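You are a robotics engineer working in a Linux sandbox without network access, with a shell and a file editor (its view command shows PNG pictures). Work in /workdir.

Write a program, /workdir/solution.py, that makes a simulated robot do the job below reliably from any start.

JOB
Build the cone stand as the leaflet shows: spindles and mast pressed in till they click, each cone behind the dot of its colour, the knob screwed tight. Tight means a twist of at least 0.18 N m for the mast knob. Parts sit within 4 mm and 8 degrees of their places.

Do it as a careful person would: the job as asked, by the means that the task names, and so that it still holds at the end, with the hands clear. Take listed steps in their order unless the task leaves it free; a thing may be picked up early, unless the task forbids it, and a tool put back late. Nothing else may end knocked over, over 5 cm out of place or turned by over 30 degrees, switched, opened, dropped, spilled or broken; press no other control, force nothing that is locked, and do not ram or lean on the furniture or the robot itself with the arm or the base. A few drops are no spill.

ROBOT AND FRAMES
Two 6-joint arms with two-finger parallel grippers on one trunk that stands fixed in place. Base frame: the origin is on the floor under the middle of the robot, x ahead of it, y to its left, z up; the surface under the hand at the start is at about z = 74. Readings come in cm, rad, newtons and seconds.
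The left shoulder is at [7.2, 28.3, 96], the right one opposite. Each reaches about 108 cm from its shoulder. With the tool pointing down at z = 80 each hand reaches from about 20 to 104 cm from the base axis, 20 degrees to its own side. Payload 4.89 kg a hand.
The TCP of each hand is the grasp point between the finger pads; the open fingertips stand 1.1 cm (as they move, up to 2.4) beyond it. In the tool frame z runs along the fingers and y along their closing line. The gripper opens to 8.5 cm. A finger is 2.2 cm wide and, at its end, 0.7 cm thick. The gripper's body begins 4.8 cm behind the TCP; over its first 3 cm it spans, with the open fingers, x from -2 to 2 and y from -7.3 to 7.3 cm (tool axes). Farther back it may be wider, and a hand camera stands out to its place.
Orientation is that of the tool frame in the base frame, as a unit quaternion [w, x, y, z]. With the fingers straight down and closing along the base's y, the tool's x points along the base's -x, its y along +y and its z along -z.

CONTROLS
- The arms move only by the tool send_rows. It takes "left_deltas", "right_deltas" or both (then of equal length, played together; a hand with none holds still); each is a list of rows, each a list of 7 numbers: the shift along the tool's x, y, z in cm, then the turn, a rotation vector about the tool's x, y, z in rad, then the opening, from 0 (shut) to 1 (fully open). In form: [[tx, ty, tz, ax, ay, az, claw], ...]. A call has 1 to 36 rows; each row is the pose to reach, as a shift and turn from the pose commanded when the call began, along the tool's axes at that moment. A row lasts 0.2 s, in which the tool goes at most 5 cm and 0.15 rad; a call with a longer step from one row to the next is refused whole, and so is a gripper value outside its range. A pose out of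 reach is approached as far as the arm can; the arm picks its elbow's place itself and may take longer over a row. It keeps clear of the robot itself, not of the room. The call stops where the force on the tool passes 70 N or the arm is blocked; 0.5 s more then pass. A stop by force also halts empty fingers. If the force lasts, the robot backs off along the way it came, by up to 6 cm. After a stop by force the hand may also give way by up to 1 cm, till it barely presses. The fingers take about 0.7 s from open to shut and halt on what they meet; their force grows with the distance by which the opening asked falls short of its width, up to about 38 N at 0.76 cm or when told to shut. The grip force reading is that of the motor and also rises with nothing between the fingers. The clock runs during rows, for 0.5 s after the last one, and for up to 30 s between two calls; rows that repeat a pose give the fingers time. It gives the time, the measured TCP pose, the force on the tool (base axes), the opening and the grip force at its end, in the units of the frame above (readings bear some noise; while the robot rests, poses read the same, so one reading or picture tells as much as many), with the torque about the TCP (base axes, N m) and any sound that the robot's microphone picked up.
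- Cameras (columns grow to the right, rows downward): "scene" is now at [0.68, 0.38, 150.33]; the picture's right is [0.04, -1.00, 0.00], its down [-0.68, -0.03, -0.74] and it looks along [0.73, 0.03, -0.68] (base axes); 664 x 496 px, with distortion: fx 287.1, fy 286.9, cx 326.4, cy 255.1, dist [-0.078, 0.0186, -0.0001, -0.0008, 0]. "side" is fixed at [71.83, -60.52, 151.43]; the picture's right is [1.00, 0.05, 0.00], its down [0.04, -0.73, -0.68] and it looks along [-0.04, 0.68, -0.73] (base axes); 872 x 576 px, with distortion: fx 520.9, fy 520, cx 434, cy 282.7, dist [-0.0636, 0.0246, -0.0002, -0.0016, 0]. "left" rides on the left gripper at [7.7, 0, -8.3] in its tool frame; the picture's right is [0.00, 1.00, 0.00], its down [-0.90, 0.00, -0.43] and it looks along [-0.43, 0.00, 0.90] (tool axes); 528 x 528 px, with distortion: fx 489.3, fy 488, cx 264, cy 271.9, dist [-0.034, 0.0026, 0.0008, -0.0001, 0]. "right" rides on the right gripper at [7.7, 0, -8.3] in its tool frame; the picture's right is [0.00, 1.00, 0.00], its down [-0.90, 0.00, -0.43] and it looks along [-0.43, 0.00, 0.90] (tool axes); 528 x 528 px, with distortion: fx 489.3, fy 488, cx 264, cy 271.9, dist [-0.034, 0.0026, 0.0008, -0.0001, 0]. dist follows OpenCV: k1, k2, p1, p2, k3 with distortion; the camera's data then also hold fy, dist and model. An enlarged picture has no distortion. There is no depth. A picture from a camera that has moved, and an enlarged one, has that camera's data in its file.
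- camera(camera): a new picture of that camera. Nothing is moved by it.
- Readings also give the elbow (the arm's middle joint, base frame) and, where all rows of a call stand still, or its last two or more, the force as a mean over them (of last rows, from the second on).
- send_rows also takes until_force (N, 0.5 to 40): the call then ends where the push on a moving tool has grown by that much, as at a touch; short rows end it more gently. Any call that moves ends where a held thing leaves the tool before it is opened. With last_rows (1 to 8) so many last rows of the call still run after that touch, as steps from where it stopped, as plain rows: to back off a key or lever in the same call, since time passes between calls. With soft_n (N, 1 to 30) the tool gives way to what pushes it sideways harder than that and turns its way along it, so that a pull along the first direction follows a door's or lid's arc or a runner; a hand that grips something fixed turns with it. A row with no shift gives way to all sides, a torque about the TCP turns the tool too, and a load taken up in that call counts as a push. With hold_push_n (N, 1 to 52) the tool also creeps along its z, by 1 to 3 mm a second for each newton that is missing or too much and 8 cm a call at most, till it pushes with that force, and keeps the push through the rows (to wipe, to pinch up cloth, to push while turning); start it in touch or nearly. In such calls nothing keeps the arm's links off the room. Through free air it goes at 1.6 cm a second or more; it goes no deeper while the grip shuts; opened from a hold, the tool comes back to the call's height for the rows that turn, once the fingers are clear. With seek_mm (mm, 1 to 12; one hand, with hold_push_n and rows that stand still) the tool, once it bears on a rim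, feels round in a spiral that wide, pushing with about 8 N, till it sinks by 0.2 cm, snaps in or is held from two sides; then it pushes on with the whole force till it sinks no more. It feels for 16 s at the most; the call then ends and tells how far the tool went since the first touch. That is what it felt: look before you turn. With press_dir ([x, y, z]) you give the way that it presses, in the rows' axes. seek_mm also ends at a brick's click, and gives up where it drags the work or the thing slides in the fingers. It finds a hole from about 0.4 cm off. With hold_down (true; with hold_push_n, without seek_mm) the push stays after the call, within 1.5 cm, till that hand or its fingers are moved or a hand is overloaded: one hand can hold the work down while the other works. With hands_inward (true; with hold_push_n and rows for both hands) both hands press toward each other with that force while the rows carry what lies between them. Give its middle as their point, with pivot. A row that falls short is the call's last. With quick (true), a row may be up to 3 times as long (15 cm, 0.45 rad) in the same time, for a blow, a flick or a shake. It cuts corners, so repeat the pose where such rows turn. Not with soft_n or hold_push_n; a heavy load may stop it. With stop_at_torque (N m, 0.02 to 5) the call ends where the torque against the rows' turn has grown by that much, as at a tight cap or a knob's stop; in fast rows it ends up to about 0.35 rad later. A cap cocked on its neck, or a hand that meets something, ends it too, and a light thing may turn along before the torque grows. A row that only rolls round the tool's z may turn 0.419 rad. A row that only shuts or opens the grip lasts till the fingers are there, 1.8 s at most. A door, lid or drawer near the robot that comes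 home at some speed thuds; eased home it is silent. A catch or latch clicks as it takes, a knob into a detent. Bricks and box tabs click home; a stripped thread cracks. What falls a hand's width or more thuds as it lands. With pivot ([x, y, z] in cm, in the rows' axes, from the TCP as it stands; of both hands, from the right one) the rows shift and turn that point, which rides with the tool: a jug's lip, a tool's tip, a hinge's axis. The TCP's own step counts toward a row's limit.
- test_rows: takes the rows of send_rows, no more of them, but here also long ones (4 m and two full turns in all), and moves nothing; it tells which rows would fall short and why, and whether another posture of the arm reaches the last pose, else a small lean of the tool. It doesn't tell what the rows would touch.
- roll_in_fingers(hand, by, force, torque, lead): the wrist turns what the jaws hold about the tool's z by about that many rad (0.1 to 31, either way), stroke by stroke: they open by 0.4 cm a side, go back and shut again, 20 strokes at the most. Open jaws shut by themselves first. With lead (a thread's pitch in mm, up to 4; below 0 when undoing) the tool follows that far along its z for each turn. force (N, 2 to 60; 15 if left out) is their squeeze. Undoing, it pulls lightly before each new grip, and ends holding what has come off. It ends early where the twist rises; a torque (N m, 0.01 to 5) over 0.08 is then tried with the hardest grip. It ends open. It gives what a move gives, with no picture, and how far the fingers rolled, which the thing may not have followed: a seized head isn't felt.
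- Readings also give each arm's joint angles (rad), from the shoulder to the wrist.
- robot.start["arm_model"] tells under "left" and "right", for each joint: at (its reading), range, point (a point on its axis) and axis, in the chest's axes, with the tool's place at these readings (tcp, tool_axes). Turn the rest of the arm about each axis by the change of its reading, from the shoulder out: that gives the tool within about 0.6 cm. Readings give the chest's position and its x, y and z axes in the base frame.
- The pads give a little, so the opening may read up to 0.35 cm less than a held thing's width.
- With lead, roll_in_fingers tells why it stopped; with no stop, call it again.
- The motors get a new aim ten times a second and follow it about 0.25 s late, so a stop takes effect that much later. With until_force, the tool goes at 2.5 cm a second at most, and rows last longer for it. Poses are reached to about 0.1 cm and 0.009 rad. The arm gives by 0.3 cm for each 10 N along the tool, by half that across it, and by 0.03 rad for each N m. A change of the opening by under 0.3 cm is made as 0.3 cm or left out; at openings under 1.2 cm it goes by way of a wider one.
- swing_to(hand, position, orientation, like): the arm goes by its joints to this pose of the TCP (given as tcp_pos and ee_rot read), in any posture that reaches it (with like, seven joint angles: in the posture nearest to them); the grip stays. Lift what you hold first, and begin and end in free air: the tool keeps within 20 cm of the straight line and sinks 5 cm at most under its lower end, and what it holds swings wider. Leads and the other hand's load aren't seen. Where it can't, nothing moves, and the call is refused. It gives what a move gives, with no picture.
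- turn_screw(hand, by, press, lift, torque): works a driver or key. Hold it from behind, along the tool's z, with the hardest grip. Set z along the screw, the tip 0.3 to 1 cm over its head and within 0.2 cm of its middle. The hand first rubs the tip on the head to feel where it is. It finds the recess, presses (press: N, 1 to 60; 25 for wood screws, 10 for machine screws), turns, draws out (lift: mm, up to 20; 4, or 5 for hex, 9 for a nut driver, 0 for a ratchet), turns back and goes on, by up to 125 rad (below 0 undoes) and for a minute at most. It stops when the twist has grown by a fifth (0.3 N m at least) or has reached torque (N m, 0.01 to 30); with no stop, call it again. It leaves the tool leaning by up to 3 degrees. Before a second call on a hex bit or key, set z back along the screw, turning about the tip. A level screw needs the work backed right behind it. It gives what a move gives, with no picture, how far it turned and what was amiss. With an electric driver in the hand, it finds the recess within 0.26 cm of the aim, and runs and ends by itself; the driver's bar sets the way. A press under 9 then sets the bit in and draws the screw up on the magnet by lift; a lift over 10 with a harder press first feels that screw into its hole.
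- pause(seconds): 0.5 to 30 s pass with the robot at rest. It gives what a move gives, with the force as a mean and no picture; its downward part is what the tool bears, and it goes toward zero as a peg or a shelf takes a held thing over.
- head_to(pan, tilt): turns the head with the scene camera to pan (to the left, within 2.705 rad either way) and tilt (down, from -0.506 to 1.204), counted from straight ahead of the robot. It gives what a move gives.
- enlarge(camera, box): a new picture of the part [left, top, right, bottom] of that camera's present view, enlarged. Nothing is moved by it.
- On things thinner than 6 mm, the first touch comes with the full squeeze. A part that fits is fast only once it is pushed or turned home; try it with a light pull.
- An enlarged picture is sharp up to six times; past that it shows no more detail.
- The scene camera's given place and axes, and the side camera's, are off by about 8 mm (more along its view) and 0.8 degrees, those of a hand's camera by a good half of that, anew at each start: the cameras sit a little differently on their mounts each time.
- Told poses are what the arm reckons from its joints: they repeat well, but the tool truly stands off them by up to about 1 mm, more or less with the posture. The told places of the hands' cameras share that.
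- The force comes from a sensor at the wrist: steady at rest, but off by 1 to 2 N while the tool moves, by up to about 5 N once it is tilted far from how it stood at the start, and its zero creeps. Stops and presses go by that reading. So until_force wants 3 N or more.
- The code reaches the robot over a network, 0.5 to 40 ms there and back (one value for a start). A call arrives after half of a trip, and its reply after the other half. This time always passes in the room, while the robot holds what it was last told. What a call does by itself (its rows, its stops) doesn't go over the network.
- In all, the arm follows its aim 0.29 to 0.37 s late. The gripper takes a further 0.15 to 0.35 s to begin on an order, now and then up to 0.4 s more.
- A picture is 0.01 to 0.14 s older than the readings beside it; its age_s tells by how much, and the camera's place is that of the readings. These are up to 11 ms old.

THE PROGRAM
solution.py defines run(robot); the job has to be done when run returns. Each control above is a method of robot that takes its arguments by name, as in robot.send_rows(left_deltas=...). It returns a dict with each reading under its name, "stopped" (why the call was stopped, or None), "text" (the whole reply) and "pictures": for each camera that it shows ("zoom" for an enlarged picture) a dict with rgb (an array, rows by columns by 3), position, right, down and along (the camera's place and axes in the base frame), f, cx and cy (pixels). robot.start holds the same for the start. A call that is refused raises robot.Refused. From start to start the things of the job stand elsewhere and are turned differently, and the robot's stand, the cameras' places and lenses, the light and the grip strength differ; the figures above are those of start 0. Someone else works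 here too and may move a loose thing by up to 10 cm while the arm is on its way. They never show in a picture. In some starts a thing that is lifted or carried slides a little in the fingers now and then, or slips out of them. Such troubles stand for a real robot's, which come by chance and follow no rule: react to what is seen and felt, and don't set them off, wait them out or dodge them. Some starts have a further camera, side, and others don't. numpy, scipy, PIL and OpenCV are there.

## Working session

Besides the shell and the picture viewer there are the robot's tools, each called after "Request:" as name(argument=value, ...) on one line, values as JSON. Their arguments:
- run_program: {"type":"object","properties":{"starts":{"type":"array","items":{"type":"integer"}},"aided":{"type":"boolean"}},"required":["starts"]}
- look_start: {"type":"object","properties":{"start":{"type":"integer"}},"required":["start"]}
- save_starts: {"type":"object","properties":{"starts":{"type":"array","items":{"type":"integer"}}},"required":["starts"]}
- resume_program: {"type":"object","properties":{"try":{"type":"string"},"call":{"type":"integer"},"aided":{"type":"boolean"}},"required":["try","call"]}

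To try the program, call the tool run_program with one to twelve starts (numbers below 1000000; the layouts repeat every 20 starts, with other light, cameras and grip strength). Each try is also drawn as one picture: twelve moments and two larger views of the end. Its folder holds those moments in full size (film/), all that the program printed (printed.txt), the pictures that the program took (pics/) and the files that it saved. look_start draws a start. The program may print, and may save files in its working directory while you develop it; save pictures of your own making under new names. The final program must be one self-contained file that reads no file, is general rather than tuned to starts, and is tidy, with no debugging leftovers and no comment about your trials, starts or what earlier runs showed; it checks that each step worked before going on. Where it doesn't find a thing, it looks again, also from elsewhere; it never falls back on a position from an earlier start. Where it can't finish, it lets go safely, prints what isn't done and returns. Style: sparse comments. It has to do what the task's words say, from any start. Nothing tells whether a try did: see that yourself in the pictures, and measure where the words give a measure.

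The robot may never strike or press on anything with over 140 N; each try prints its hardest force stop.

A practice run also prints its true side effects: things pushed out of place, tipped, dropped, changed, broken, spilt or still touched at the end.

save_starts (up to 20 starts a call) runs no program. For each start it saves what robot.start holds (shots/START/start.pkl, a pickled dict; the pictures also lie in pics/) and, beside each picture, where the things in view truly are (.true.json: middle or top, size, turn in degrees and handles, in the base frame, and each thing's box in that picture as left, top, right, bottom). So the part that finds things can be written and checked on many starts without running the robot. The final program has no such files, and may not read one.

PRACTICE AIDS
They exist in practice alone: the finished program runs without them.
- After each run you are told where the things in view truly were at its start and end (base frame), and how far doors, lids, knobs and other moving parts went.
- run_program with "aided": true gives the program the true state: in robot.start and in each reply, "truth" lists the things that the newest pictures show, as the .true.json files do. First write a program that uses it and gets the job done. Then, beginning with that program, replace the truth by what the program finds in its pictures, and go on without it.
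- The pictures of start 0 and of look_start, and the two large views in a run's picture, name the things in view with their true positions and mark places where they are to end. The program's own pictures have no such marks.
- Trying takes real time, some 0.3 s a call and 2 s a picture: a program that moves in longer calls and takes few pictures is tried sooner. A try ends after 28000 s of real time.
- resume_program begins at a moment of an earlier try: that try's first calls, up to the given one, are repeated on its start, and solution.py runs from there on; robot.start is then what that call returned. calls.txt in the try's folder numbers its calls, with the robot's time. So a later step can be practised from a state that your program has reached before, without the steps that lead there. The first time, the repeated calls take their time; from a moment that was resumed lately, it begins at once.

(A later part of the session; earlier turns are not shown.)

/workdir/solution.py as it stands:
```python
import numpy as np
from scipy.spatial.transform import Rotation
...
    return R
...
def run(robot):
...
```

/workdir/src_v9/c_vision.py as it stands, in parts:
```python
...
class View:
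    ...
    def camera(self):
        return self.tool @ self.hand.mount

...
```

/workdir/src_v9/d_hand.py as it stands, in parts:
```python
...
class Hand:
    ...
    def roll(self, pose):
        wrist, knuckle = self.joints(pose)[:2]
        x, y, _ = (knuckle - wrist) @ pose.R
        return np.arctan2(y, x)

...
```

```bash
cd /workdir && cp final_v9.py solution.py; awk '$1>=45 && $1<=125' runs/035_start100/log.txt | grep -v ' cam ' | sed -E 's/ +/ /g; s/-0\. /0 /g; s/ \([0-9.]+s\)//; s/the force on the tool changed.*//; s/; the commanded.*//' | cut -c1-210
```

```text
 45 100.1 mv l 3 [ 0.02 -0.14 0 0. 0. 0. 0.34] -> [79.94 39.73 85.82] F [-0.3 0.1 0.2] Tz 0.02 w 2.88
 46 103.0 mv l 8 [0.01 0. 3.28 0. 0. 0. 0.34] until_force=5 -> [79.93 39.72 82.5 ] F [-0.4 0.3 0. ] Tz 0.01 w 2.88
 47 104.3 mv l 1 [0. 0. 0. 0. 0. 0. 0.] -> [79.93 39.72 82.51] F [-0.4 -0.1 0.3] Tz 0.01 w 1.15
 47 104.3 take hold [ 0.03 0 8.08] ax[0 0. -1.] yaw180 w1.15
 48 106.2 mv l 6 [ -0.02 0 -11.03 0 0. 0. 0. ] -> [79.95 39.74 93.53] F [-0.4 0.1 -0.2] Tz -0.01 w 1.15
 49 108.8 mv l 10 [ 7.83 -25.24 -0.02 0. 0 0.47 0. ] -> [78.95 13.29 93.55] F [ 0. 0.5 -0.1] Tz 0.02 w 1.15
 50 110.5 mv l 5 [ 0.01 0.03 7.91 0. 0 0. 0. ] -> [78.98 13.29 85.69] F [-0.2 0.3 -0.2] Tz 0.01 w 1.15
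 51 110.5 check_hold hold [ 0.05 -0.03 8.08] ax[0 0. -1.] yaw-180 0.46/0.40 n16 first0.43 best0.45 ERR[-0.06 -0.11 -0.09] tilt0 yaw-121.0
 51 110.5 track_base [78.68 5.68 73.93] ax[ 0. 0 1.] yaw-102 m[0.67] w[0.59]
 52 112.0 mv l 3 [ 0.15 -0.02 1.29 0 0 0 0. ] -> [78.77 13.32 84.36] F [-0.3 -0.4 0. ] Tz 0.0 w 1.15
 53 114.8 mv l 11 [ 0.01 0 1.36 0. 0. 0. 0. ] until_force=5 -> [78.77 13.31 83.02] F [-0.2 0.4 0.1] Tz 0.01 w 1.15
 54 116.3 mv l 6 [ 0.01 0 0.82 0. 0. 0. 0. ] until_force=5 -> [78.79 13.31 82.54] F [-0.3 0.5 1. ] Tz 0.01 w 1.15 stopped in row 5 (left hand): 
 55 118.6 mv l 8 [0. 0. 0. 0. 0. 0. 0.] hold_push_n=16 -> [78.85 13.32 82.43] F [-3.9 1.2 16.4] Tz 0.03 w 1.15 heard: snap
 55 118.6 insert True try0 left0.03 ['snap']
 56 120.2 mv l 1 [0. 0. 0. 0. 0. 0. 0.34] -> [78.84 13.33 82.42] F [-0.1 0. 0.1] Tz 0.03 w 2.83
 57 121.7 mv l 4 [-0.04 0.02 -5.64 0. 0. 0 0.34] -> [78.82 13.3 87.28] F [-0.4 0.2 0. ] Tz 0.0 w 2.83
 58 122.9 mv l 3 [-0.02 0.04 -0.78 0. 0. 0 0.34] -> [78.85 13.4 88.09] F [-0.6 -0.2 -0.1] Tz -0.01 w 2.83
 59 122.9 track_base [78.67 5.68 73.92] ax[0 0 1.] yaw-102 m[0.66] w[0.57]
 59 122.9 sits True m[0.49] w[0.29] off[0.02 0.01 0.04]
 59 122.9 finish ==== DONE spindle
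 59 122.9 ways_to_take ('spindle', 14, np.float64(0.7))
 59 122.9 plan spindle left z6.7 tilt0.00 w1.2/2.9 [71.46 40.31 82.42] ax[0 0. -1.] yaw-165
 60 125.9 mv l 10 [12.83 24.78 -1.86 0. 0.01 -0.47 0.34] -> [71.4 40.31 89.81] F [-0.5 -0.1 -0.2] Tz 0.02 w 2.83
 61 125.9 examine spindle [71.44 40.21 74.44] ax[ 0. 0 1.] yaw15 m[0.64 0.64] w[0.6 0.6] tint1.00 ERR[-0.06 -0.09 -0.06] tilt0 yaw-93.0
 62 128.4 mv l 3 [-0.02 0.01 3.96 0. 0. 0. 0.34] until_force=7 -> [71.41 40.3 85.9 ] F [-0.1 0. 0.2] Tz 0.03 w 2.83
 63 128.4 examine spindle [71.44 40.21 74.46] ax[0. 0. 1.] yaw15 m[0.65 0.65] w[0.61 0.61] tint1.00 ERR[-0.07 -0.09 -0.04] tilt0 yaw-93.0
 64 129.8 mv l 3 [0 -0.1 0. 0. 0. 0. 0.34] -> [71.52 40.19 85.9 ] F [-0.7 0. 0.5] Tz 0.03 w 2.83
 65 131.0 mv l 3 [0.08 0.04 0. 0. 0. 0. 0.34] -> [71.42 40.2 85.89] F [-0.3 0.2 0.2] Tz 0.01 w 2.83
 66 133.9 mv l 8 [-0.01 0. 3.32 0. 0. 0. 0.34] until_force=5 -> [71.35 40.21 82.56] F [-0.3 0. 0.3] Tz 0.02 w 2.83
 67 135.2 mv l 1 [0. 0. 0. 0. 0. 0. 0.] -> [71.35 40.21 82.56] F [-0.6 -0.1 0.7] Tz 0.01 w 1.15
 67 135.2 take hold [-0.12 0 8.1 ] ax[ 0. 0. -1.] yaw180 w1.15
 68 137.1 mv l 6 [ 0.05 -0.02 -11. 0 0 0 0. ] -> [71.38 40.21 93.55] F [-0.7 0. -0.1] Tz 0.01 w 1.15
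 69 140.2 mv l 12 [ 3.26 -34.57 0.06 0 0. 0.47 0. ] -> [77.15 5.99 93.56] F [-0.5 0.3 0. ] Tz 0.0 w 1.15
 70 141.8 mv l 5 [-0.05 0. 7.94 0. 0.01 0 0. ] -> [77.18 6. 85.63] F [-0.6 0. 0. ] Tz 0.01 w 1.15
 71 141.8 check_hold hold [0.75 0.03 8.17] ax[-0.12 -0.01 -0.99] yaw180 0.44/0.36 n16 first0.30 best0.40 ERR[-0.41 0.06 -0.17] tilt0 yaw-120.0
 71 141.8 track_base [78.63 5.72 73.97] ax[0. 0. 1.] yaw-102 m[0.84] w[0.8]
 72 143.3 mv l 3 [ 0.15 0.04 1.06 0.01 -0.13 0. 0. ] -> [77.07 6.03 84.6 ] F [ 0.1 -0.2 0.1] Tz 0.02 w 1.15
 73 145.9 mv l 11 [0.17 0.01 1.41 0. 0. 0. 0. ] until_force=5 -> [77.05 6.04 83.61] F [0.2 0. 1. ] Tz -0.01 w 1.15 stopped in row 10 (left hand): 
 74 147.2 mv l 3 [-0.33 0.02 -0.93 0. 0. 0. 0. ] -> [77.24 6.04 84.52] F [-0.4 -0.1 -0.4] Tz -0.01 w 1.15
 75 149.7 mv l 10 [0.16 0.01 1.34 0. 0. 0. 0. ] until_force=5 -> [77.25 6.05 83.61] F [-0.1 -0.5 -0.2] Tz 0.02 w 1.15 stopped in row 10 (left hand): 
 76 150.9 mv l 3 [ 0.35 -0.03 -1.01 0. 0. 0. 0. ] -> [76.81 6.12 84.57] F [-0.2 -0.6 -0.7] Tz 0.01 w 1.15
 77 153.6 mv l 11 [0.17 0.01 1.39 0. 0. 0. 0. ] until_force=5 -> [76.83 6.13 83.58] F [ 0.1 -0.4 0.5] Tz 0.02 w 1.15 stopped in row 11 (left hand): 
 78 154.8 mv l 3 [-0.33 -0.02 -0.96 0. 0. 0. 0. ] -> [77. 6.07 84.55] F [-0.4 0. -0.5] Tz -0.01 w 1.15
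 79 157.5 mv l 11 [0.16 0.01 1.37 0. 0. 0. 0. ] until_force=5 -> [77.02 6.05 83.62] F [-0.2 -0.2 0.6] Tz 0.02 w 1.15 stopped in row 11 (left hand): 
 80 174.7 mv l 2 [0. 0. 0. 0. 0. 0. 0.] hold_push_n=8 seek_mm=5 -> [77.53 5.92 83.45] F [-0.1 2.7 6.7] Tz 0.02 w 1.15 the left tool went since the first touch: [0.52, -0.15, -0.15]
 81 175.7 mv l 6 [ 0.13 -0.01 1.07 0. 0. 0. 0. ] until_force=5 -> [77.5 5.88 83.46] F [-0.3 0.7 1. ] Tz 0.01 w 1.15 stopped in row 2 (left hand): 
 82 183.0 mv l 2 [0. 0. 0. 0. 0. 0. 0.] hold_push_n=8 seek_mm=9 -> [77.27 6.14 82.35] F [-0.6 -0.2 2. ] Tz 0.01 w 1.15 the left tool went since the first touch: [-0.22, 0.35, -1.1] stopped in row 2 (left hand):
 83 185.3 mv l 8 [0. 0. 0. 0. 0. 0. 0.] hold_push_n=16 -> [77.24 6.1 82.22] F [-6.7 1.8 16.6] Tz 0.04 w 1.15 heard: snap
 83 185.3 insert True try0 left-0.36 ['snap']
 84 186.9 mv l 1 [0. 0. 0. 0. 0. 0. 0.34] -> [77.34 6.11 82.21] F [-0.1 0.2 -0.3] Tz 0.01 w 2.83
 85 188.4 mv l 4 [-0.66 -0.06 -5.47 0 0. 0 0.34] -> [77.32 6.1 86.9 ] F [ 0. 0.3 -0.1] Tz 0.01 w 2.83
 86 189.6 mv l 3 [-0.11 0. -0.81 0 -0.01 0. 0.34] -> [77.3 6.11 87.73] F [ 0. -0.3 -0.5] Tz 0.0 w 2.83
 87 189.6 track_base [78.64 5.7 73.95] ax[0. 0. 1.] yaw-102 m[0.72] w[0.63]
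 87 189.6 sits True m[0.5] w[0.42] off[-0.02 0 0.06]
 87 189.6 finish ==== DONE spindle
 87 189.6 ways_to_take ('spindle', 14, np.float64(0.9))
 87 189.6 plan spindle left z6.7 tilt0.00 w1.2/2.9 [88.47 39.3 82.42] ax[0 0. -1.] yaw-180
 88 193.2 mv l 13 [-4.24 34.77 -2.08 -0.02 0.12 -0.21 0.34] -> [88.52 39.35 89.97] F [-0.5 0. 0.1] Tz 0.01 w 2.83
 89 193.2 examine spindle [88.42 39.2 74.4 ] ax[ 0. 0 1.] yaw0 m[0.72 0.72] w[0.64 0.65] tint0.61 ERR[ 0.01 -0.1 -0.1 ] tilt0 yaw-93.0
 90 195.8 mv l 4 [0 -0.02 4.16 0. 0. 0. 0.34] until_force=7 -> [88.53 39.36 85.79] F [-0.2 0.2 0.6] Tz 0.0 w 2.83
 91 195.8 examine spindle [88.39 39.19 74.51] ax[0. 0. 1.] yaw0 m[0.67 0.68] w[0.6 0.61] tint0.63 ERR[-0.02 -0.1 0.01] tilt0 yaw-93.0
 92 197.2 mv l 3 [ 0.14 -0.16 0 0. 0. 0. 0.34] -> [88.43 39.16 85.78] F [-0.7 0.1 -0.1] Tz 0.01 w 2.83
 93 200.1 mv l 8 [0 -0.02 3.16 0. 0. 0. 0.34] until_force=5 -> [88.36 39.16 82.66] F [-0.4 0. 0.3] Tz 0.02 w 2.83
 94 201.5 mv l 1 [0. 0. 0. 0. 0. 0. 0.] -> [88.36 39.17 82.66] F [-0.4 -0.1 0.1] Tz 0.02 w 1.2
 94 201.5 take hold [-0.03 0. 8.15] ax[0 0. -1.] yaw180 w1.20
 95 203.4 mv l 6 [ 0. 0.07 -10.95 0. 0 0. 0. ] -> [88.35 39.16 93.59] F [-0.6 0.1 0.1] Tz -0.02 w 1.2
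 96 207.1 mv l 15 [ 12.54 -40.53 -0.26 0.01 0 0.46 0. ] -> [75.82 -1.29 93.83] F [-0.4 0.1 0.1] Tz -0.01 w 1.2
 97 208.7 mv l 5 [ 0.07 -0.05 8.13 -0.01 0. 0.01 0. ] -> [75.77 -1.41 85.68] F [-0.3 0.6 0.5] Tz 0.01 w 1.2
 98 208.7 check_hold hold [-0.03 -0.01 8.18] ax[0 0 -1.] yaw180 0.44/0.40 n16 first0.42 best0.43 ERR[-0.11 -0.03 0. ] tilt0 yaw-120.0
 98 208.7 track_base [78.63 5.72 73.87] ax[0. 0. 1.] yaw-102 m[0.58] w[0.49]
 99 210.2 mv l 3 [ 0.07 0.07 1.23 0. 0 -0.01 0. ] -> [75.77 -1.29 84.47] F [-0.5 0.1 0.1] Tz 0.01 w 1.2
100 213.0 mv l 11 [0 0 1.42 0. 0. 0. 0. ] until_force=5 -> [75.75 -1.28 83.03] F [-0.4 0.1 0.1] Tz 0.02 w 1.2
101 214.5 mv l 6 [0 0 0.78 0. 0. 0. 0. ] until_force=5 -> [75.74 -1.31 82.69] F [0. 0.4 0.6] Tz 0.02 w 1.2 stopped in row 5 (left hand): 
102 216.7 mv l 8 [0. 0. 0. 0. 0. 0. 0.] hold_push_n=16 -> [75.72 -1.32 82.55] F [-4.1 2.1 15.4] Tz 0.01 w 1.2 heard: snap
102 216.7 insert True try0 left0.10 ['snap']
103 218.4 mv l 1 [0. 0. 0. 0. 0. 0. 0.34] -> [75.71 -1.31 82.55] F [-0.2 0.2 0.4] Tz 0.01 w 2.88
104 219.8 mv l 4 [-0.02 0.01 -5.52 0. 0. 0 0.34] -> [75.71 -1.24 87.3 ] F [-0.3 -0.4 0.4] Tz -0.01 w 2.88
105 221.1 mv l 3 [-0.03 -0.06 -0.77 0. 0. 0 0.34] -> [75.72 -1.35 87.99] F [-0.2 -0.1 0.5] Tz 0.0 w 2.88
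106 221.1 track_base [78.63 5.74 73.86] ax[0. 0. 1.] yaw-102 m[0.55] w[0.48]
106 221.1 sits True m[0.47] w[0.35] off[-0.01 -0.03 0.03]
106 221.1 finish ==== DONE spindle
107 223.2 mv l 7 [ -0.05 0.01 -14.01 0. 0. 0 0.34] -> [ 75.76 -1.31 101.99] F [-0.8 0.2 0. ] Tz -0.01 w 2.88
108 227.9 mv l 20 [53.25 30.56 -7.19 0 0. -0.47 0.34] -> [ 41.85 49.88 109.08] F [ 0.3 -0.2 -0.2] Tz 0.0 w 2.88
108 227.9 real 362 cpu 27 rss 330
```

```bash
cd /workdir && cat > solution.py <<'EOF'
import numpy as np
from scipy.spatial.transform import Rotation
np.set_printoptions(precision=2, suppress=True, linewidth=200)
def show(tag, r):
    R = Rotation.from_quat(np.roll(r['left_ee_rot'], -1)).as_matrix()
    print(tag, r['left_tcp_pos'], 'axis', R[:, 2], 'y', R[:, 1], 'F', r['left_wrist_force'], 'w', r['left_gripper_width'], r['stopped'])
    return R
def spindles(r):
    print([(t['centre'], t['tilt'], t['yaw'], t['foot_top_z']) for t in r.get('truth') or [] if t['name'] == 'spindle' and t['tilt'] > 5])
def run(robot):
    R = show('down', robot.start); w = robot.start['left_gripper_width'] / 8.5
    spindles(robot.camera(camera='left'))
    show('shut', robot.send_rows(left_deltas=[[0] * 7]))
    spindles(robot.camera(camera='left'))
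    show('wait', robot.send_rows(left_deltas=[[0] * 7] * 3))
    up = np.array([0, 0, 1.]) @ R
    show('up', robot.send_rows(left_deltas=[[*map(float, up * h), 0, 0, 0, 0] for h in (1, 2, 3, 3)]))
    spindles(robot.camera(camera='left'))
EOF
```

```text
(no output)
```

Request:
resume_program(try="034_start100", call=64, aided=true)

```text
start 100: the program ran to its end; ended at 153 s after 6 calls; force stops 0; side effects: none; picture: runs/036_start100/film.png
truly, at the start (base frame, cm): cone stand base middle [78.7, 5.8, 76.8], turned -102.0 degrees; felt pad middle [70.6, 26.5, 76.8], turned -93.0 degrees; cone holder middle [63.3, 33.1, 75.5], turned 1.0 degrees; felt pad middle [79.1, 26.0, 76.8], turned -93.0 degrees; cone holder middle [79.6, 34.0, 77.2], turned -93.0 degrees; felt pad middle [87.6, 25.5, 76.8], turned -93.0 degrees; cone holder middle [92.4, 0.5, 75.5], turned 61.0 degrees; embroidery cone middle [77.5, -12.7, 79.0], turned -88.0 degrees; embroidery cone middle [86.3, -12.3, 79.0], turned -88.0 degrees; embroidery cone middle [68.7, -13.0, 79.0], turned -88.0 degrees; thread guide middle [78.1, -28.3, 75.9], turned 2.0 degrees; spindle middle [71.5, 40.3, 78.6], turned -93.0 degrees; spindle middle [80.0, 39.8, 78.6], turned -93.0 degrees; spindle middle [88.4, 39.3, 78.6], turned -93.0 degrees; square mast middle [87.8, -19.6, 83.8], turned -88.0 degrees; mast knob middle [68.9, -22.3, 75.6], turned -88.0 degrees
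truly, at the end (base frame, cm): cone stand base middle [78.7, 5.8, 76.8], turned -102.0 degrees; felt pad middle [70.6, 26.5, 76.8], turned -93.0 degrees; cone holder middle [63.3, 33.1, 75.5], turned 1.0 degrees; felt pad middle [79.1, 26.0, 76.8], turned -93.0 degrees; cone holder middle [79.6, 34.0, 77.2], turned -93.0 degrees; felt pad middle [87.6, 25.5, 76.8], turned -93.0 degrees; cone holder middle [92.4, 0.5, 75.5], turned 61.0 degrees; embroidery cone middle [77.5, -12.7, 79.0], turned -88.0 degrees; embroidery cone middle [86.3, -12.3, 79.0], turned -88.0 degrees; embroidery cone middle [68.7, -13.0, 79.0], turned -88.0 degrees; thread guide middle [78.1, -28.3, 75.9], turned 2.0 degrees; spindle middle [71.5, 40.3, 78.6], turned -93.0 degrees; spindle middle [76.6, 9.4, 76.2], turned -23.0 degrees; spindle middle [88.4, 39.3, 78.6], turned -93.0 degrees; square mast middle [87.8, -19.6, 83.8], turned -88.0 degrees; mast knob middle [68.9, -22.3, 75.6], turned -88.0 degrees
down [75.37, 6.9, 78.36] axis [ 0.19  0.41 -0.89] y [ 0.91 -0.41  0.01] F [-1.4, 0.6, -0.1] w 2.93 None
[([76.7, 9.8, 76.2], 90, -24.0, [75.4, 77.0])]
shut [75.37, 6.9, 78.36] axis [ 0.19  0.41 -0.89] y [ 0.91 -0.41  0.01] F [-1.7, 0.5, 0.2] w 1.2 None
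[([76.7, 9.8, 76.2], 90, -24.0, [75.4, 77.1])]
wait [75.37, 6.9, 78.36] axis [ 0.19  0.41 -0.89] y [ 0.91 -0.41  0.01] F [-1.4, 0.5, -0.1] w 1.2 None
up [75.36, 6.88, 81.38] axis [ 0.19  0.41 -0.89] y [ 0.91 -0.41  0.01] F [-1.5, 0.8, -0.7] w 0.0 stopped in row 4 (left hand): the held thing left the tool; the commanded pose is now the measured one
[([76.6, 9.4, 76.2], 90, -23.0, [75.4, 77.1])]
```

```bash
cd /workdir && cp solution.py x_probe.py; cp final_v9.py solution.py; ls runs | tail -2
```

```text
035_start104
036_start100
```

```bash
cd /workdir && ls && wc -l src/*.py solution.py && cat src/g_builder.py
```

```text
cal
chk
dev.py
devtail.py
ed.py
final_v9.py
lg
lib0.py
lib1.py
mk.py
mont.py
pics
runs
shots
solution.py
src
src_old
src_v2
src_v3
src_v4
src_v5
src_v6
src_v7
src_v8
src_v9
start0
t_arm.py
t_b2.py
t_b3.py
t_bench.py
t_blk.py
t_cal.py
t_calf.py
t_close.py
t_col.py
t_dims.py
t_drop.py
t_ex.py
t_ex2.py
t_fin.py
t_find.py
t_flip.py
t_fp.py
t_hand.py
t_hold.py
t_hold2.py
t_hunt.py
t_left.py
t_ly.py
t_map.py
t_mast.py
t_mast2.py
t_pad.py
t_padlog.py
t_plan.py
t_rank.py
t_sc.py
t_search.py
t_show.py
t_ss.py
t_stock.py
t_tint.py
t_w.py
t_why.py
t_x.py
t_y.py
t_z.py
t_z2.py
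t_z3.py
t_z4.py
t_z5.py
t_z6.py
t_z7.py
v
x_all.py
x_bias.py
x_cfg.py
x_drop.py
x_pad.py
x_pop.py
x_probe.py
x_rep.py
x_res.py
   107 src/a_geometry.py
   292 src/b_shapes.py
   299 src/c_vision.py
   188 src/d_hand.py
   142 src/e_table.py
   263 src/f_scene.py
   519 src/g_builder.py
  1810 solution.py
  3620 total


# The job

SURVEY = (48, -30), (68, -30), (68, 30), (48, 30), (48, 0), (66, 0)
WIDE_SURVEY = (58, 48), (76, 16), (58, 14), (36, 20), (36, -20), (58, -14), (76, -16), (58, -52)
HUNT = list(itertools.product((56, 82), (-50, -25, 0, 25, 50), [0]))
CALIBRATION = (0, 0, -0.35), (-1.2, 0, -0.1), (0, 0.35, 0), (1.2, 0, -0.1), (0, -0.35, 0)
TIGHT, KNOB_PUSH, THREAD_PITCH, THREAD_TURNS = 0.24, 5.5, 0.1, 6


class Builder:
    def __init__(self, robot):
        self.hands, self.scene = [Hand(robot, side) for side in ('left', 'right')], Scene()
        self.high = self.hands[0].home.p[2]

    # Looking round

    def park(self, but=None):
        for hand in self.hands:
            if hand is not but and norm(hand.pose.p - hand.home.p) > 1:
                hand.rise(self.high - 7)
                hand.go(hand.home)

    def overview(self, hand, x, y, yaw=0):
        self.park(but=hand)
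        hand.rise(self.high - 7)
        hand.opening = hand.opening if hand.load else FULL_OPENING
        hand.go(Pose([x, y, self.high + 6 * bool(hand.load)], spin(yaw) @ DOWN))
        return hand.look()

    def look_from_two_sides(self, point, hand=None, steeply=False):
        hand = hand or max(self.hands, key=lambda h: h.spare_reach(Pose(point, DOWN)) + 10 * (h.pose.p[0] > 45))
        back, aside, yaw = (-1, 0, 1.1) if steeply else (8, 9, 0.6)
        return [self.overview(hand, point[0] - back, point[1] + aside * side, -yaw * side) for side in (1, -1)]

    def calibrate(self, hand):
        """Finds how the camera sits on the hand from several views of the base, and gives those views."""
        self.park(but=hand)
        start, views = self.scene.base, []
        middle = start.place(BASE_MARKS.mean(0))
        heading = spin(hand.joints(Pose(middle, DOWN))[3])
        for yaw, aside, ahead in CALIBRATION:
            axes = heading @ turn([aside, ahead, 0]) @ spin(yaw) @ DOWN @ MOUNT.R
            pose = Pose(middle, axes) @ Pose(-35 * UP) @ MOUNT.inverse()
            hand.go(pose.at_height(max(pose.p[2], start.p[2] + 24.5)))
            views.append(hand.look())

        def unpack(x):
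            return MOUNT @ Pose(x[:3], turn(x[3:6])), Pose(start.p + x[6:9], spin(x[9]) @ start.R)

        def errors(x):
            mount, base = unpack(x)
            misses = [view.project(base.place(BASE_MARKS), view.tool @ mount) - pixels for view, pixels in marks]
            return np.r_[np.ravel(misses), x[:3] / 3, x[3:6] / 0.03]

        base = start
        for shifts in square_grid(1, 1), [0], [0]:
            marks = []
            for view in views:
                best = max((fit(BASE, base.shifted(shift), [view], [1, 1, 1, 0.01, 0.01, 0.02],
                                widths=WIDE, seen=0.6) for shift in shifts), key=lambda s: s.match)
                if best.match > 0.48:
                    marks.append((view, view.project(best.pose.place(BASE_MARKS))))
            if len(marks) < 4:
                return []
            result = least_squares(errors, np.zeros(10), loss='soft_l1', f_scale=0.5)
            hand.mount, base = unpack(result.x)
        self.scene.set_base(base)
        return views if np.std(result.fun) < 0.5 else []

    def survey(self):
        """Maps the table, calibrates both cameras, finds the parts, and gives its views."""
        for hand in self.hands:
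            hand.rise(self.high)
        views = [self.overview(self.hands[y < 0], x, y) for x, y in SURVEY]
        fresh, close_views, waiting = views[::-1], [], list(self.hands)
        for spot in WIDE_SURVEY:
            if self.scene.find_base(fresh, TABLE_MIDDLE, 60):
                while waiting and (new := self.calibrate(waiting[0])):
                    close_views, waiting = close_views + new, waiting[1:]
            if not waiting:
                self.scene.take_stock(views, close_views)
                return views, close_views
            fresh = [self.overview(self.hands[y < 0], x, y) for x, y in (SURVEY[-1], spot)]
            views += fresh
        raise GiveUp('the base was not found')

    def hunt(self, part):
        """Looks for a part, first where it was last seen, then over the whole table; the second time from higher up."""
        scene, again, near = self.scene, part.hunts > 0, TABLE_MIDDLE if part.last_seen is None else part.last_seen
        part.hunts += 1
        for spot in [near, *sorted(np.array(HUNT, float), key=lambda spot: norm(spot - near))]:
            views = self.look_from_two_sides(spot, steeply=again)
            scene.table.add(views)
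            if spot is near:
                scene.review(views)
            if scene.look_for(part.kind, views, spot, thoroughly=again or spot is near):
                return

    def uncover(self, part):
        """Clears away a part that has been knocked out of place and may hide this one. Tells whether there was any."""
        for other in self.scene.loose():
            spot = other.middle
            if other.disturbed and self.move_aside(other, self.ways_to_take(other)):
                part.lose(spot)
                return True
        return False

    def refind_base(self, hand=None):
        for steeply in False, True:
            views = self.look_from_two_sides(self.scene.base.p, hand, steeply)
            for view in views:
                if self.scene.find_base([view], self.scene.base.p, 16, view.hand.carried(view.tool)):
                    return
        raise GiveUp('the base was not found')

    # Moving parts

    def travel(self, hand, goal):
        """Goes to goal over the top of all that is in the way."""
        self.park(but=hand)
        relief, jaws, start = self.scene.relief(), fingers(hand.opening, hand.opening), hand.pose

        def body(tool):
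            return np.vstack([hand.body(tool, jaws), *(pose.place(shape.skin) for shape, pose in hand.carried(tool))])

        z = self.scene.table.z + 11.5 + max(pose.p[2] - body(pose)[:, 2].min() for pose in (start, goal))
        while True:
            up, over = (hand.within_reach(pose.at_height(max(z, pose.p[2]))) for pose in (start, goal))
            if z > self.high + 8 or all(relief.clearance(body(pose), 1.5) > 1.2 for pose in [up, *hand.path(up, over)]):
                break
            z += 1.5
        hand.rise(up.p[2])
        hand.go(over)
        if over.p[2] > goal.p[2] + 1:
            hand.go(goal)

    def ways_to_take(self, part):
        relief = self.scene.relief_round(part)
        return (part.upright and ways_to_take(self.hands, part, part.kind.grips(upright=True), relief)
                or ways_to_take(self.hands, part, part.kind.grips(upright=False), relief))

    def approach(self, part, hand, grip, turned):
        """Brings the hand over its grip, measuring the part on the way. Gives the height to sink to."""
        scene, kind = self.scene, part.kind
        part.pose = part.pose @ turned

        def above(height):
            tool = part.pose @ grip.pose
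            tips = tool.place(fingers(grip.width, grip.opening).skin)[:, 2].min()
            return hand.within_reach(tool.raised(height - tips))

        hand.opening = grip.opening
        part.tried_grips.append(part.pose @ grip.pose)
        self.travel(hand, above(max(part.span[1] + 5, scene.table.z + 11.5)))
        views = [hand.look()]
        scene.examine(part, views)
        hand.settle(hand.within_reach((part.pose @ grip.pose).at_height(hand.pose.p[2])), within=0.3)
        hand.lower(above(part.span[1] + 0.8).p[2], force=7, gently=0)
        scene.examine(part, [*views, hand.look()])

        tool = part.pose @ grip.pose
        cost, lift = rate(hand, kind, part.pose, grip, tool, scene.relief_round(part), 0.15)
        if cost == np.inf:
            raise Trouble(f'there is no room to grip the {kind.name}')
        hand.settle(tool.at_height(hand.pose.p[2]))
        part.views = []
        return tool.p[2] + lift

    def take(self, part, hand, grip, turned):
        kind = part.kind
        if hand.lower(self.approach(part, hand, grip, turned)) > 0.3:
            raise Trouble(f'the fingers met something beside the {kind.name}')
        if kind.squeeze:
            hand.squeeze(kind.squeeze)
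        else:
            hand.set_opening(0.)
        if not grip.fits(hand.width):
            if hand.width < 0.3:
                self.scene.doubt(part)
            raise Trouble(f'the {kind.name} is not between the fingers')

        # The flat fingers centre the part and square it to their faces.
        seen = hand.pose.inverse() @ part.pose
        R = pitch(rotvec(seen.R @ grip.pose.R)[1]) @ grip.pose.R.T
        hand.load, hand.grip, hand.hold = part, grip, Pose(seen.place(grip.point) * [1, 0, 1] - R @ grip.point, R)
        part.lose(part.middle)

    def check_hold(self, hand, view):
        """Makes sure that the part is still held, and follows it where it has slid in the fingers."""
        kind, held = hand.load.kind, view.tool @ hand.hold
        best = follow_slide(kind.held, held, view.tool.place((fingertip(hand.width) - hand.grip.depth) * UP), view)
        if hand.width < 0.3 or (kind is PAD and tint(kind.shape, best.pose, view) < 0.5):
            hand.load.lose(held.p)
            hand.load = None
            raise Trouble(f'the {kind.name} is no longer held')
        if best.match > 0.25:
            hand.hold = view.tool.inverse() @ best.pose

    def carry(self, hand, goals, hover, screwing=False):
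        """Brings the held part above the best of the goals and gives that goal's number."""
        kind, relief = hand.load.kind, self.scene.relief(self.scene.seated_on(goals[0]))
        cost, best = best_release(hand, kind, hand.grip, hand.hold, goals, relief, screwing)
        if cost == np.inf:
            raise Trouble(f'the {kind.name} cannot be put in as it is held')
        self.travel(hand, (goals[best] @ hand.hold.inverse()).raised(hover))
        return best

    def let_go(self, hand):
        part = hand.load
        part.pose, hand.load = hand.pose @ hand.hold, None
        hand.set_opening(hand.grip.opening)
        hand.rise(max(hand.pose.p[2] + 3, part.span[1] + 5.5))

    def set_down(self, hand, goals):
        goal = goals[self.carry(hand, goals, 4)]
        self.check_hold(hand, hand.look())
        tool = goal @ hand.hold.inverse()
        hand.go(tool.raised(3))
        hand.lower(tool.p[2] - 0.3, force=4, gently=1.2)
        self.let_go(hand)

    def move_aside(self, part, ways):
        """Puts the part on the bare mat, standing if that can be done. Tells whether there was a way."""
        relief = self.scene.relief([part])
        for goals in self.scene.resting_places(part.kind) if ways else ():
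            if way := best_way(ways, part.kind, goals, relief):
                self.take(part, *way)
                self.set_down(way[0], goals)
                return True
        return False

    def drag(self, part):
        """Draws a lying part to where it can be gripped, under the shut fingers. Tells whether there was a way."""
        kind, start, relief, options = part.kind, part.pose, self.scene.relief([part]), []
        ways = [] if part.upright else ways_to_take(self.hands, part, kind.drags(), relief)
        if not ways:
            return False
        (_, hand, grip, turned), skin = ways[0], start.place(part.shape.skin)
        for shift in np.vstack([circle(distance, 0, 12) for distance in (2.5, 4, 6)]):
            gaps = [relief.clearance(skin + step, 0) for step in np.linspace(0, shift, 9)]
            part.pose = start.shifted(shift) @ turned
            cost = rate(hand, kind, part.pose, grip, part.pose @ grip.pose, relief)[0]
            if min(gaps) > min(gaps[0], 0) - 0.3 and cost < np.inf:
                options += [(way[0] + norm(shift), shift) for way in self.ways_to_take(part)[:1]]
        part.pose = start
        if not options:
            return False
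        shift, z = min(options, key=first)[1], self.approach(part, hand, grip, turned)
        if 0.1 < hand.lower(z - 0.7, force=4, gently=1.5) < 1.3:
            hand.follow([hand.pose.shifted(step) for step in np.linspace(0, shift, 16)], hold_push_n=5)
        hand.rise(hand.pose.p[2] + 6)
        part.lose(part.middle + shift)
        return True

    def make_room(self, part):
        """Frees a part that the fingers cannot get at, or has it looked for anew; then its neighbours are moved."""
        scene = self.scene
        for other in sorted(scene.loose(), key=lambda other: norm((other.middle - part.middle) * FLAT)):
            near = other is not part and norm((other.middle - part.middle) * FLAT) < 9 + part.shape.radius
            if near and scene.doubts(part.middle) and self.move_aside(other, self.ways_to_take(other)):
                return
        if not self.drag(part):
            scene.doubt(part)

    def recover(self):
        """Gets both hands empty and clear after a step has gone wrong."""
        for hand in self.hands:
            if norm(hand.pose.p - hand.home.p) < 1 and not hand.load:
                continue
            with contextlib.suppress(Trouble):
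                if hand.load:
                    hand.send(np.zeros((3, 6)))
                    self.check_hold(hand, hand.look())
                    kind, relief = hand.load.kind, self.scene.relief()
                    for goals in self.scene.resting_places(kind):
                        if best_release(hand, kind, hand.grip, hand.hold, goals, relief)[0] < np.inf:
                            self.set_down(hand, goals)
                            break
            with contextlib.suppress(Trouble):
                if hand.load:
                    part, hand.load = hand.load, None
                    part.lose((hand.pose @ hand.hold).p)
                    if hand.width > 0.3:
                        hand.lower(self.scene.table.z + 3, force=4)
                hand.set_opening(max(hand.opening, min(hand.width + 1.5, FULL_OPENING)))
                hand.rise(min(hand.pose.p[2] + 10, self.high))

    # Putting together

    def insert(self, hand, goal, attempt):
        """Lowers the held part onto its seat, feeling for the way in where it catches. Tells whether it went in."""
        kind, tool = hand.load.kind, goal @ hand.hold.inverse()
        z = tool.p[2]
        lift = rate(hand, kind, goal, hand.grip, tool, self.scene.relief(self.scene.seated_on(goal)), 0.4)[1]
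        hand.sounds.clear()
        for offset in 0, 0.25, -0.25, 0:  # Along the fingers' faces, where sliding would only swing the part.
            hand.settle(tool.raised(kind.entry + 0.8).shifted(offset * np.cross(tool.R[:, 1], UP)), hand.hold.p)
            if kind is KNOB:
                return self.start_thread(hand, z, attempt)
            if hand.lower(z + kind.entry - 0.6, gently=2) < 0.3:
                hand.lower(z + lift - 0.2)
                break
        for reach in (5, 9) if kind is not PAD else ():
            if hand.pose.p[2] - z > (0.7 if kind.clicks else 0.4) and hand.width > 0.3 and not hand.clicked:
                hand.press(8, rows=2, seek_mm=reach)
                hand.lower(z - 0.2)
        entered = hand.pose.p[2] - z < kind.entry - (0.5 if kind.clicks else 1.2) and hand.width > 0.3
        if not (kind.clicks and entered):
            return entered or hand.clicked
        for force in (15, 21) if kind is MAST or attempt else (16,):
            if not hand.clicked:
                hand.press(force)
        return hand.clicked or kind is MAST or attempt > 1 or hand.is_fast()

    def push_home(self, part):
        """Presses on a part's top, round the spindle or mast that it is on. Gives the hand that did it."""
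        kind = part.kind
        ways = ways_to_take(self.hands, part, kind.pushes(), self.scene.relief_round(part))
        if not ways:
            raise Trouble(f'the {kind.name} cannot be pushed home')
        _, hand, push, turned = ways[0]
        tool = part.pose @ turned @ push.pose
        hand.opening = push.opening
        self.travel(hand, hand.within_reach(tool.raised(kind.entry + 1.5)))
        hand.settle(tool.raised(kind.entry + 1.5))
        hand.lower(tool.p[2] - 0.1, force=8, gently=1.5)
        if kind.clicks or kind is KNOB:
            hand.press(32)
        hand.rise(hand.pose.p[2] + kind.entry + 2)
        hand.set_opening(kind.width + 2.5)
        return hand

    def sits(self, hand, part, seat):
        part.pose, view = self.scene.base @ seat, hand.look()
        goal = self.scene.track_base(view) @ seat
        sighting = fit(part.shape, goal, [view], slack(part.kind, goal, 0.1, 0.25), self.scene.bodies(but=[part]))
        off = sighting.pose.place(part.shape.middle) - goal.place(part.shape.middle)
        return sighting.match > 0.3 and norm(off * FLAT) < 0.35 and abs(off[2]) < 0.35

    def finish(self, part, seat, hand=None):
        """Sees that the part sits in its place. It is pushed home unless the given hand finds it there."""
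        part.pose = self.scene.base @ seat
        if not (hand and self.sits(hand, part, seat)) and not self.sits(self.push_home(part), part, seat):
            part.lose(part.middle)
            raise Trouble(f'the {part.kind.name} does not sit in its place')
        part.seat = seat
        self.scene.set_base(self.scene.base)

    def start_thread(self, hand, z, attempt):
        """Sets the knob on the stud and gives it a first turn. Tells whether the thread has taken it."""
        hand.lower(z + 0.3, force=4, gently=2)
        if attempt:
            hand.press(KNOB_PUSH, rows=2, seek_mm=3)
        hand.press(KNOB_PUSH - 1, rows=3)
        axis = hand.hold.place(hand.grip.point) * FLAT
        angles = np.arange(0.14, max(hand.roll(hand.pose) + ROLL_LIMIT, 0.2), 0.14)[:36]
        hand.send([np.r_[axis - spin(a) @ axis, 0, 0, a] for a in angles], hold_push_n=KNOB_PUSH - 1)
        return hand.width > 0.3 and (attempt > 2 or hand.is_fast())

    def regrip(self, hand, point):
        """Lets go of the knob, winds the wrist back and grips again at point. Gives how far the knob drew the hand."""
        hand.set_opening(KNOB.width + 1.2)
        hand.send([(0, 0, -0.3, 0, 0, 0)])
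        hand.roll_by(hand.roll(hand.pose) - ROLL_LIMIT)
        hand.settle(Pose(point, turn(swing(hand.pose.axis, -UP)) @ hand.pose.R))
        hand.set_opening(0.)
        if not hand.grip.fits(hand.width):
            raise Trouble('the knob is not on the mast')
        closing = hand.pose.R[:, 1]
        return (hand.pose.p - point) @ closing * closing

    def tighten(self, hand):
        """Turns in small steps till the knob is tight, the wrist ends or the fingers slide. Gives turn and twist."""
        zero = hand.read('torque')[2]
        hand.press(KNOB_PUSH, rows=3, hold_down=True)
        zero, height = (zero + hand.read('torque')[2]) / 2, hand.pose.p[2]
        turned, twist, twists = 0, 0, [0] * 4
        while twist < TIGHT and hand.roll(hand.pose) > 0.3 - ROLL_LIMIT and hand.pose.p[2] > height - 0.3:
            angle = np.clip(1.2 * (TIGHT - twists[-1]), 0.04, 0.3)
            hand.send([(0, 0, 0, 0, 0, angle)] * 3, hold_push_n=KNOB_PUSH, hold_down=True)
            twists.append(hand.read('torque')[2] - zero)
            turned, twist = turned + angle, max(np.mean(twists[-2:]), np.mean(twists[-4:]) + 0.025)
        return turned, twist

    def screw(self, hand, goal, to_go):
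        """Runs the knob down stroke by stroke, by an angle of about to_go, and tightens it.

        The hand presses throughout, since the twist alone would spring the mast from its catch."""
        part, hand.load, twist = hand.load, None, 0
        centre = ((hand.pose @ hand.hold).p + goal.p) / 2 * FLAT + (goal @ hand.grip.pose).raised(0.15).p * UP
        part.lose(goal.p)
        while twist < TIGHT:
            if to_go < -45:
                raise Trouble('the knob does not tighten')
            centre += self.regrip(hand, centre + max(to_go, 0) / (2 * np.pi) * THREAD_PITCH * UP)
            turned = min(hand.roll(hand.pose) + ROLL_LIMIT, to_go - 4)
            if turned > 1.5:
                hand.roll_by(turned, hold_push_n=KNOB_PUSH)
            else:
                turned, twist = self.tighten(hand)
            to_go -= max(turned, 2 * (twist < TIGHT))
        hand.set_opening(hand.grip.opening)
        hand.rise(hand.pose.p[2] + 6)

    def bring_in(self, hand, seats):
        """Carries the held part to the handiest of these like seats and inserts it. Gives that seat and its pose."""
        scene, kind, refound = self.scene, hand.load.kind, False
        for attempt in range(5):
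            seat = seats[self.carry(hand, [scene.base @ seat for seat in seats], kind.entry + 2, kind is KNOB)]
            view = hand.look()
            self.check_hold(hand, view)
            try:
                goal = scene.track_base(view, hand.carried(view.tool)) @ seat
            except BaseMoved:  # Or out of sight of a leaning hand, if it has just been found.
                goal, refound = scene.base @ seat, not refound
                if refound:
                    self.refind_base(hand)
                    continue
            if self.insert(hand, goal, attempt):
                return seat, goal
        raise Trouble(f'the {kind.name} does not go in')

    def put_in(self, part, seat, ways):
        """Takes the part and fits it. Tells whether there was a way to."""
        scene, kind, screwing = self.scene, part.kind, part.kind is KNOB
        seats = [seat @ turned for turned in kind.alike]
        off = (scene.base @ seat).local(part.pose.p)
        in_place = part.upright and norm(off * FLAT) < 0.5 and not kind.clicks
        if in_place and not screwing:
            self.finish(part, seat)
            return True
        goals = [scene.base @ turned for turned in seats]
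        way = best_way(ways, kind, goals, scene.relief([part, *scene.seated_on(goals[0])]), screwing)
        if way is None:
            return False
        hand, goal = way[0], scene.base @ seat
        self.take(part, *way)
        if not in_place:
            seat, goal = self.bring_in(hand, seats)
        if screwing:
            self.screw(hand, goal, 0 if in_place else 2 * np.pi * THREAD_TURNS - 5)
            sound = 'pop' not in hand.sounds[-1:]
        else:
            sound = hand.clicked or not kind.clicks
            self.let_go(hand)
        self.finish(part, seat, hand if sound and angle_between(hand.pose.axis, -UP) < 0.55 else None)
        return True

    def advance(self, places):
        """Does one thing toward filling these places: finds a part, fits one, or makes one easier to take."""
        scene = self.scene
        for part in scene.parts:
            if part.pose is None and part.hunts == 0:
                return self.hunt(part)
        blocked = []
        for kind, seat in places:
            for part in sorted(scene.loose(kind), key=lambda part: norm(part.middle - scene.base.place(seat.p))):
                if part not in blocked:
                    ways = self.ways_to_take(part)
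                    direct = [way for way in ways if way[2].on_axis and (part.upright or kind.clicks)]
                    if self.put_in(part, seat, direct) or self.move_aside(part, ways):
                        return
                    blocked.append(part)
        if blocked:
            return self.make_room(blocked[0])
        part = min((part for kind, _ in places for part in scene.missing(kind)), key=lambda part: part.hunts)
        if not self.uncover(part) and part.hunts > 1:
            raise GiveUp(f'the {part.kind.name} was not found')
        self.hunt(part)

    def fill(self, places):
        for _ in range(16 + 4 * len(places)):
            places = [(kind, seat) for kind, seat in places
                      if all(part.kind is not kind for part in self.scene.seated_on(self.scene.base @ seat))]
            if not places:
                return
            try:
                self.advance(places)
            except GiveUp:
                raise
            except Trouble as trouble:
                self.recover()
                if isinstance(trouble, BaseMoved):
                    self.refind_base()
        raise GiveUp(f'the {places[0][0].name} would not go into its place')

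    def dot_colours(self, views):
        dots = self.scene.base.place(BASE_MARKS[3:6])
        votes = {colour: sum(sample(view.mask(colour), view.project(dots)) for view in views)
                 for colour in CONE_COLOURS}
        return max(itertools.permutations(CONE_COLOURS),
                   key=lambda order: sum(votes[colour][k] for k, colour in enumerate(order)))

    def build(self):
        views, close_views = self.survey()
        cones = [CONES[colour] for colour in self.dot_colours(close_views)]
        for part in self.scene.parts:
            if part.pose is None:
                self.hunt(part)
        self.scene.note_supports()
        self.scene.first_views = views + close_views
        for kinds, z in ([SPINDLE] * 3, 0.4), ([PAD] * 3, PLATE), ([HOLDER] * 3, PLATE + 0.6), (cones, PLATE + 0.6):
            self.fill([(kind, Pose((*hole, z))) for kind, hole in zip(kinds, HOLES)])
        for kind, z in (MAST, 0), (GUIDE, SHOULDER), (KNOB, SHOULDER + GUIDE.length):
            self.fill([(kind, Pose((*SOCKET, PLATE + z), spin(-np.pi / 2)))])


def run(robot):
    builder = Builder(robot)
    try:
        builder.build()
    except Trouble as trouble:
        left = ', '.join(part.kind.name for part in builder.scene.parts if part.seat is None)
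        print(f'Not finished: {trouble}. Not in place: {left}.')
        builder.recover()
    with contextlib.suppress(Trouble):
        builder.park()
```

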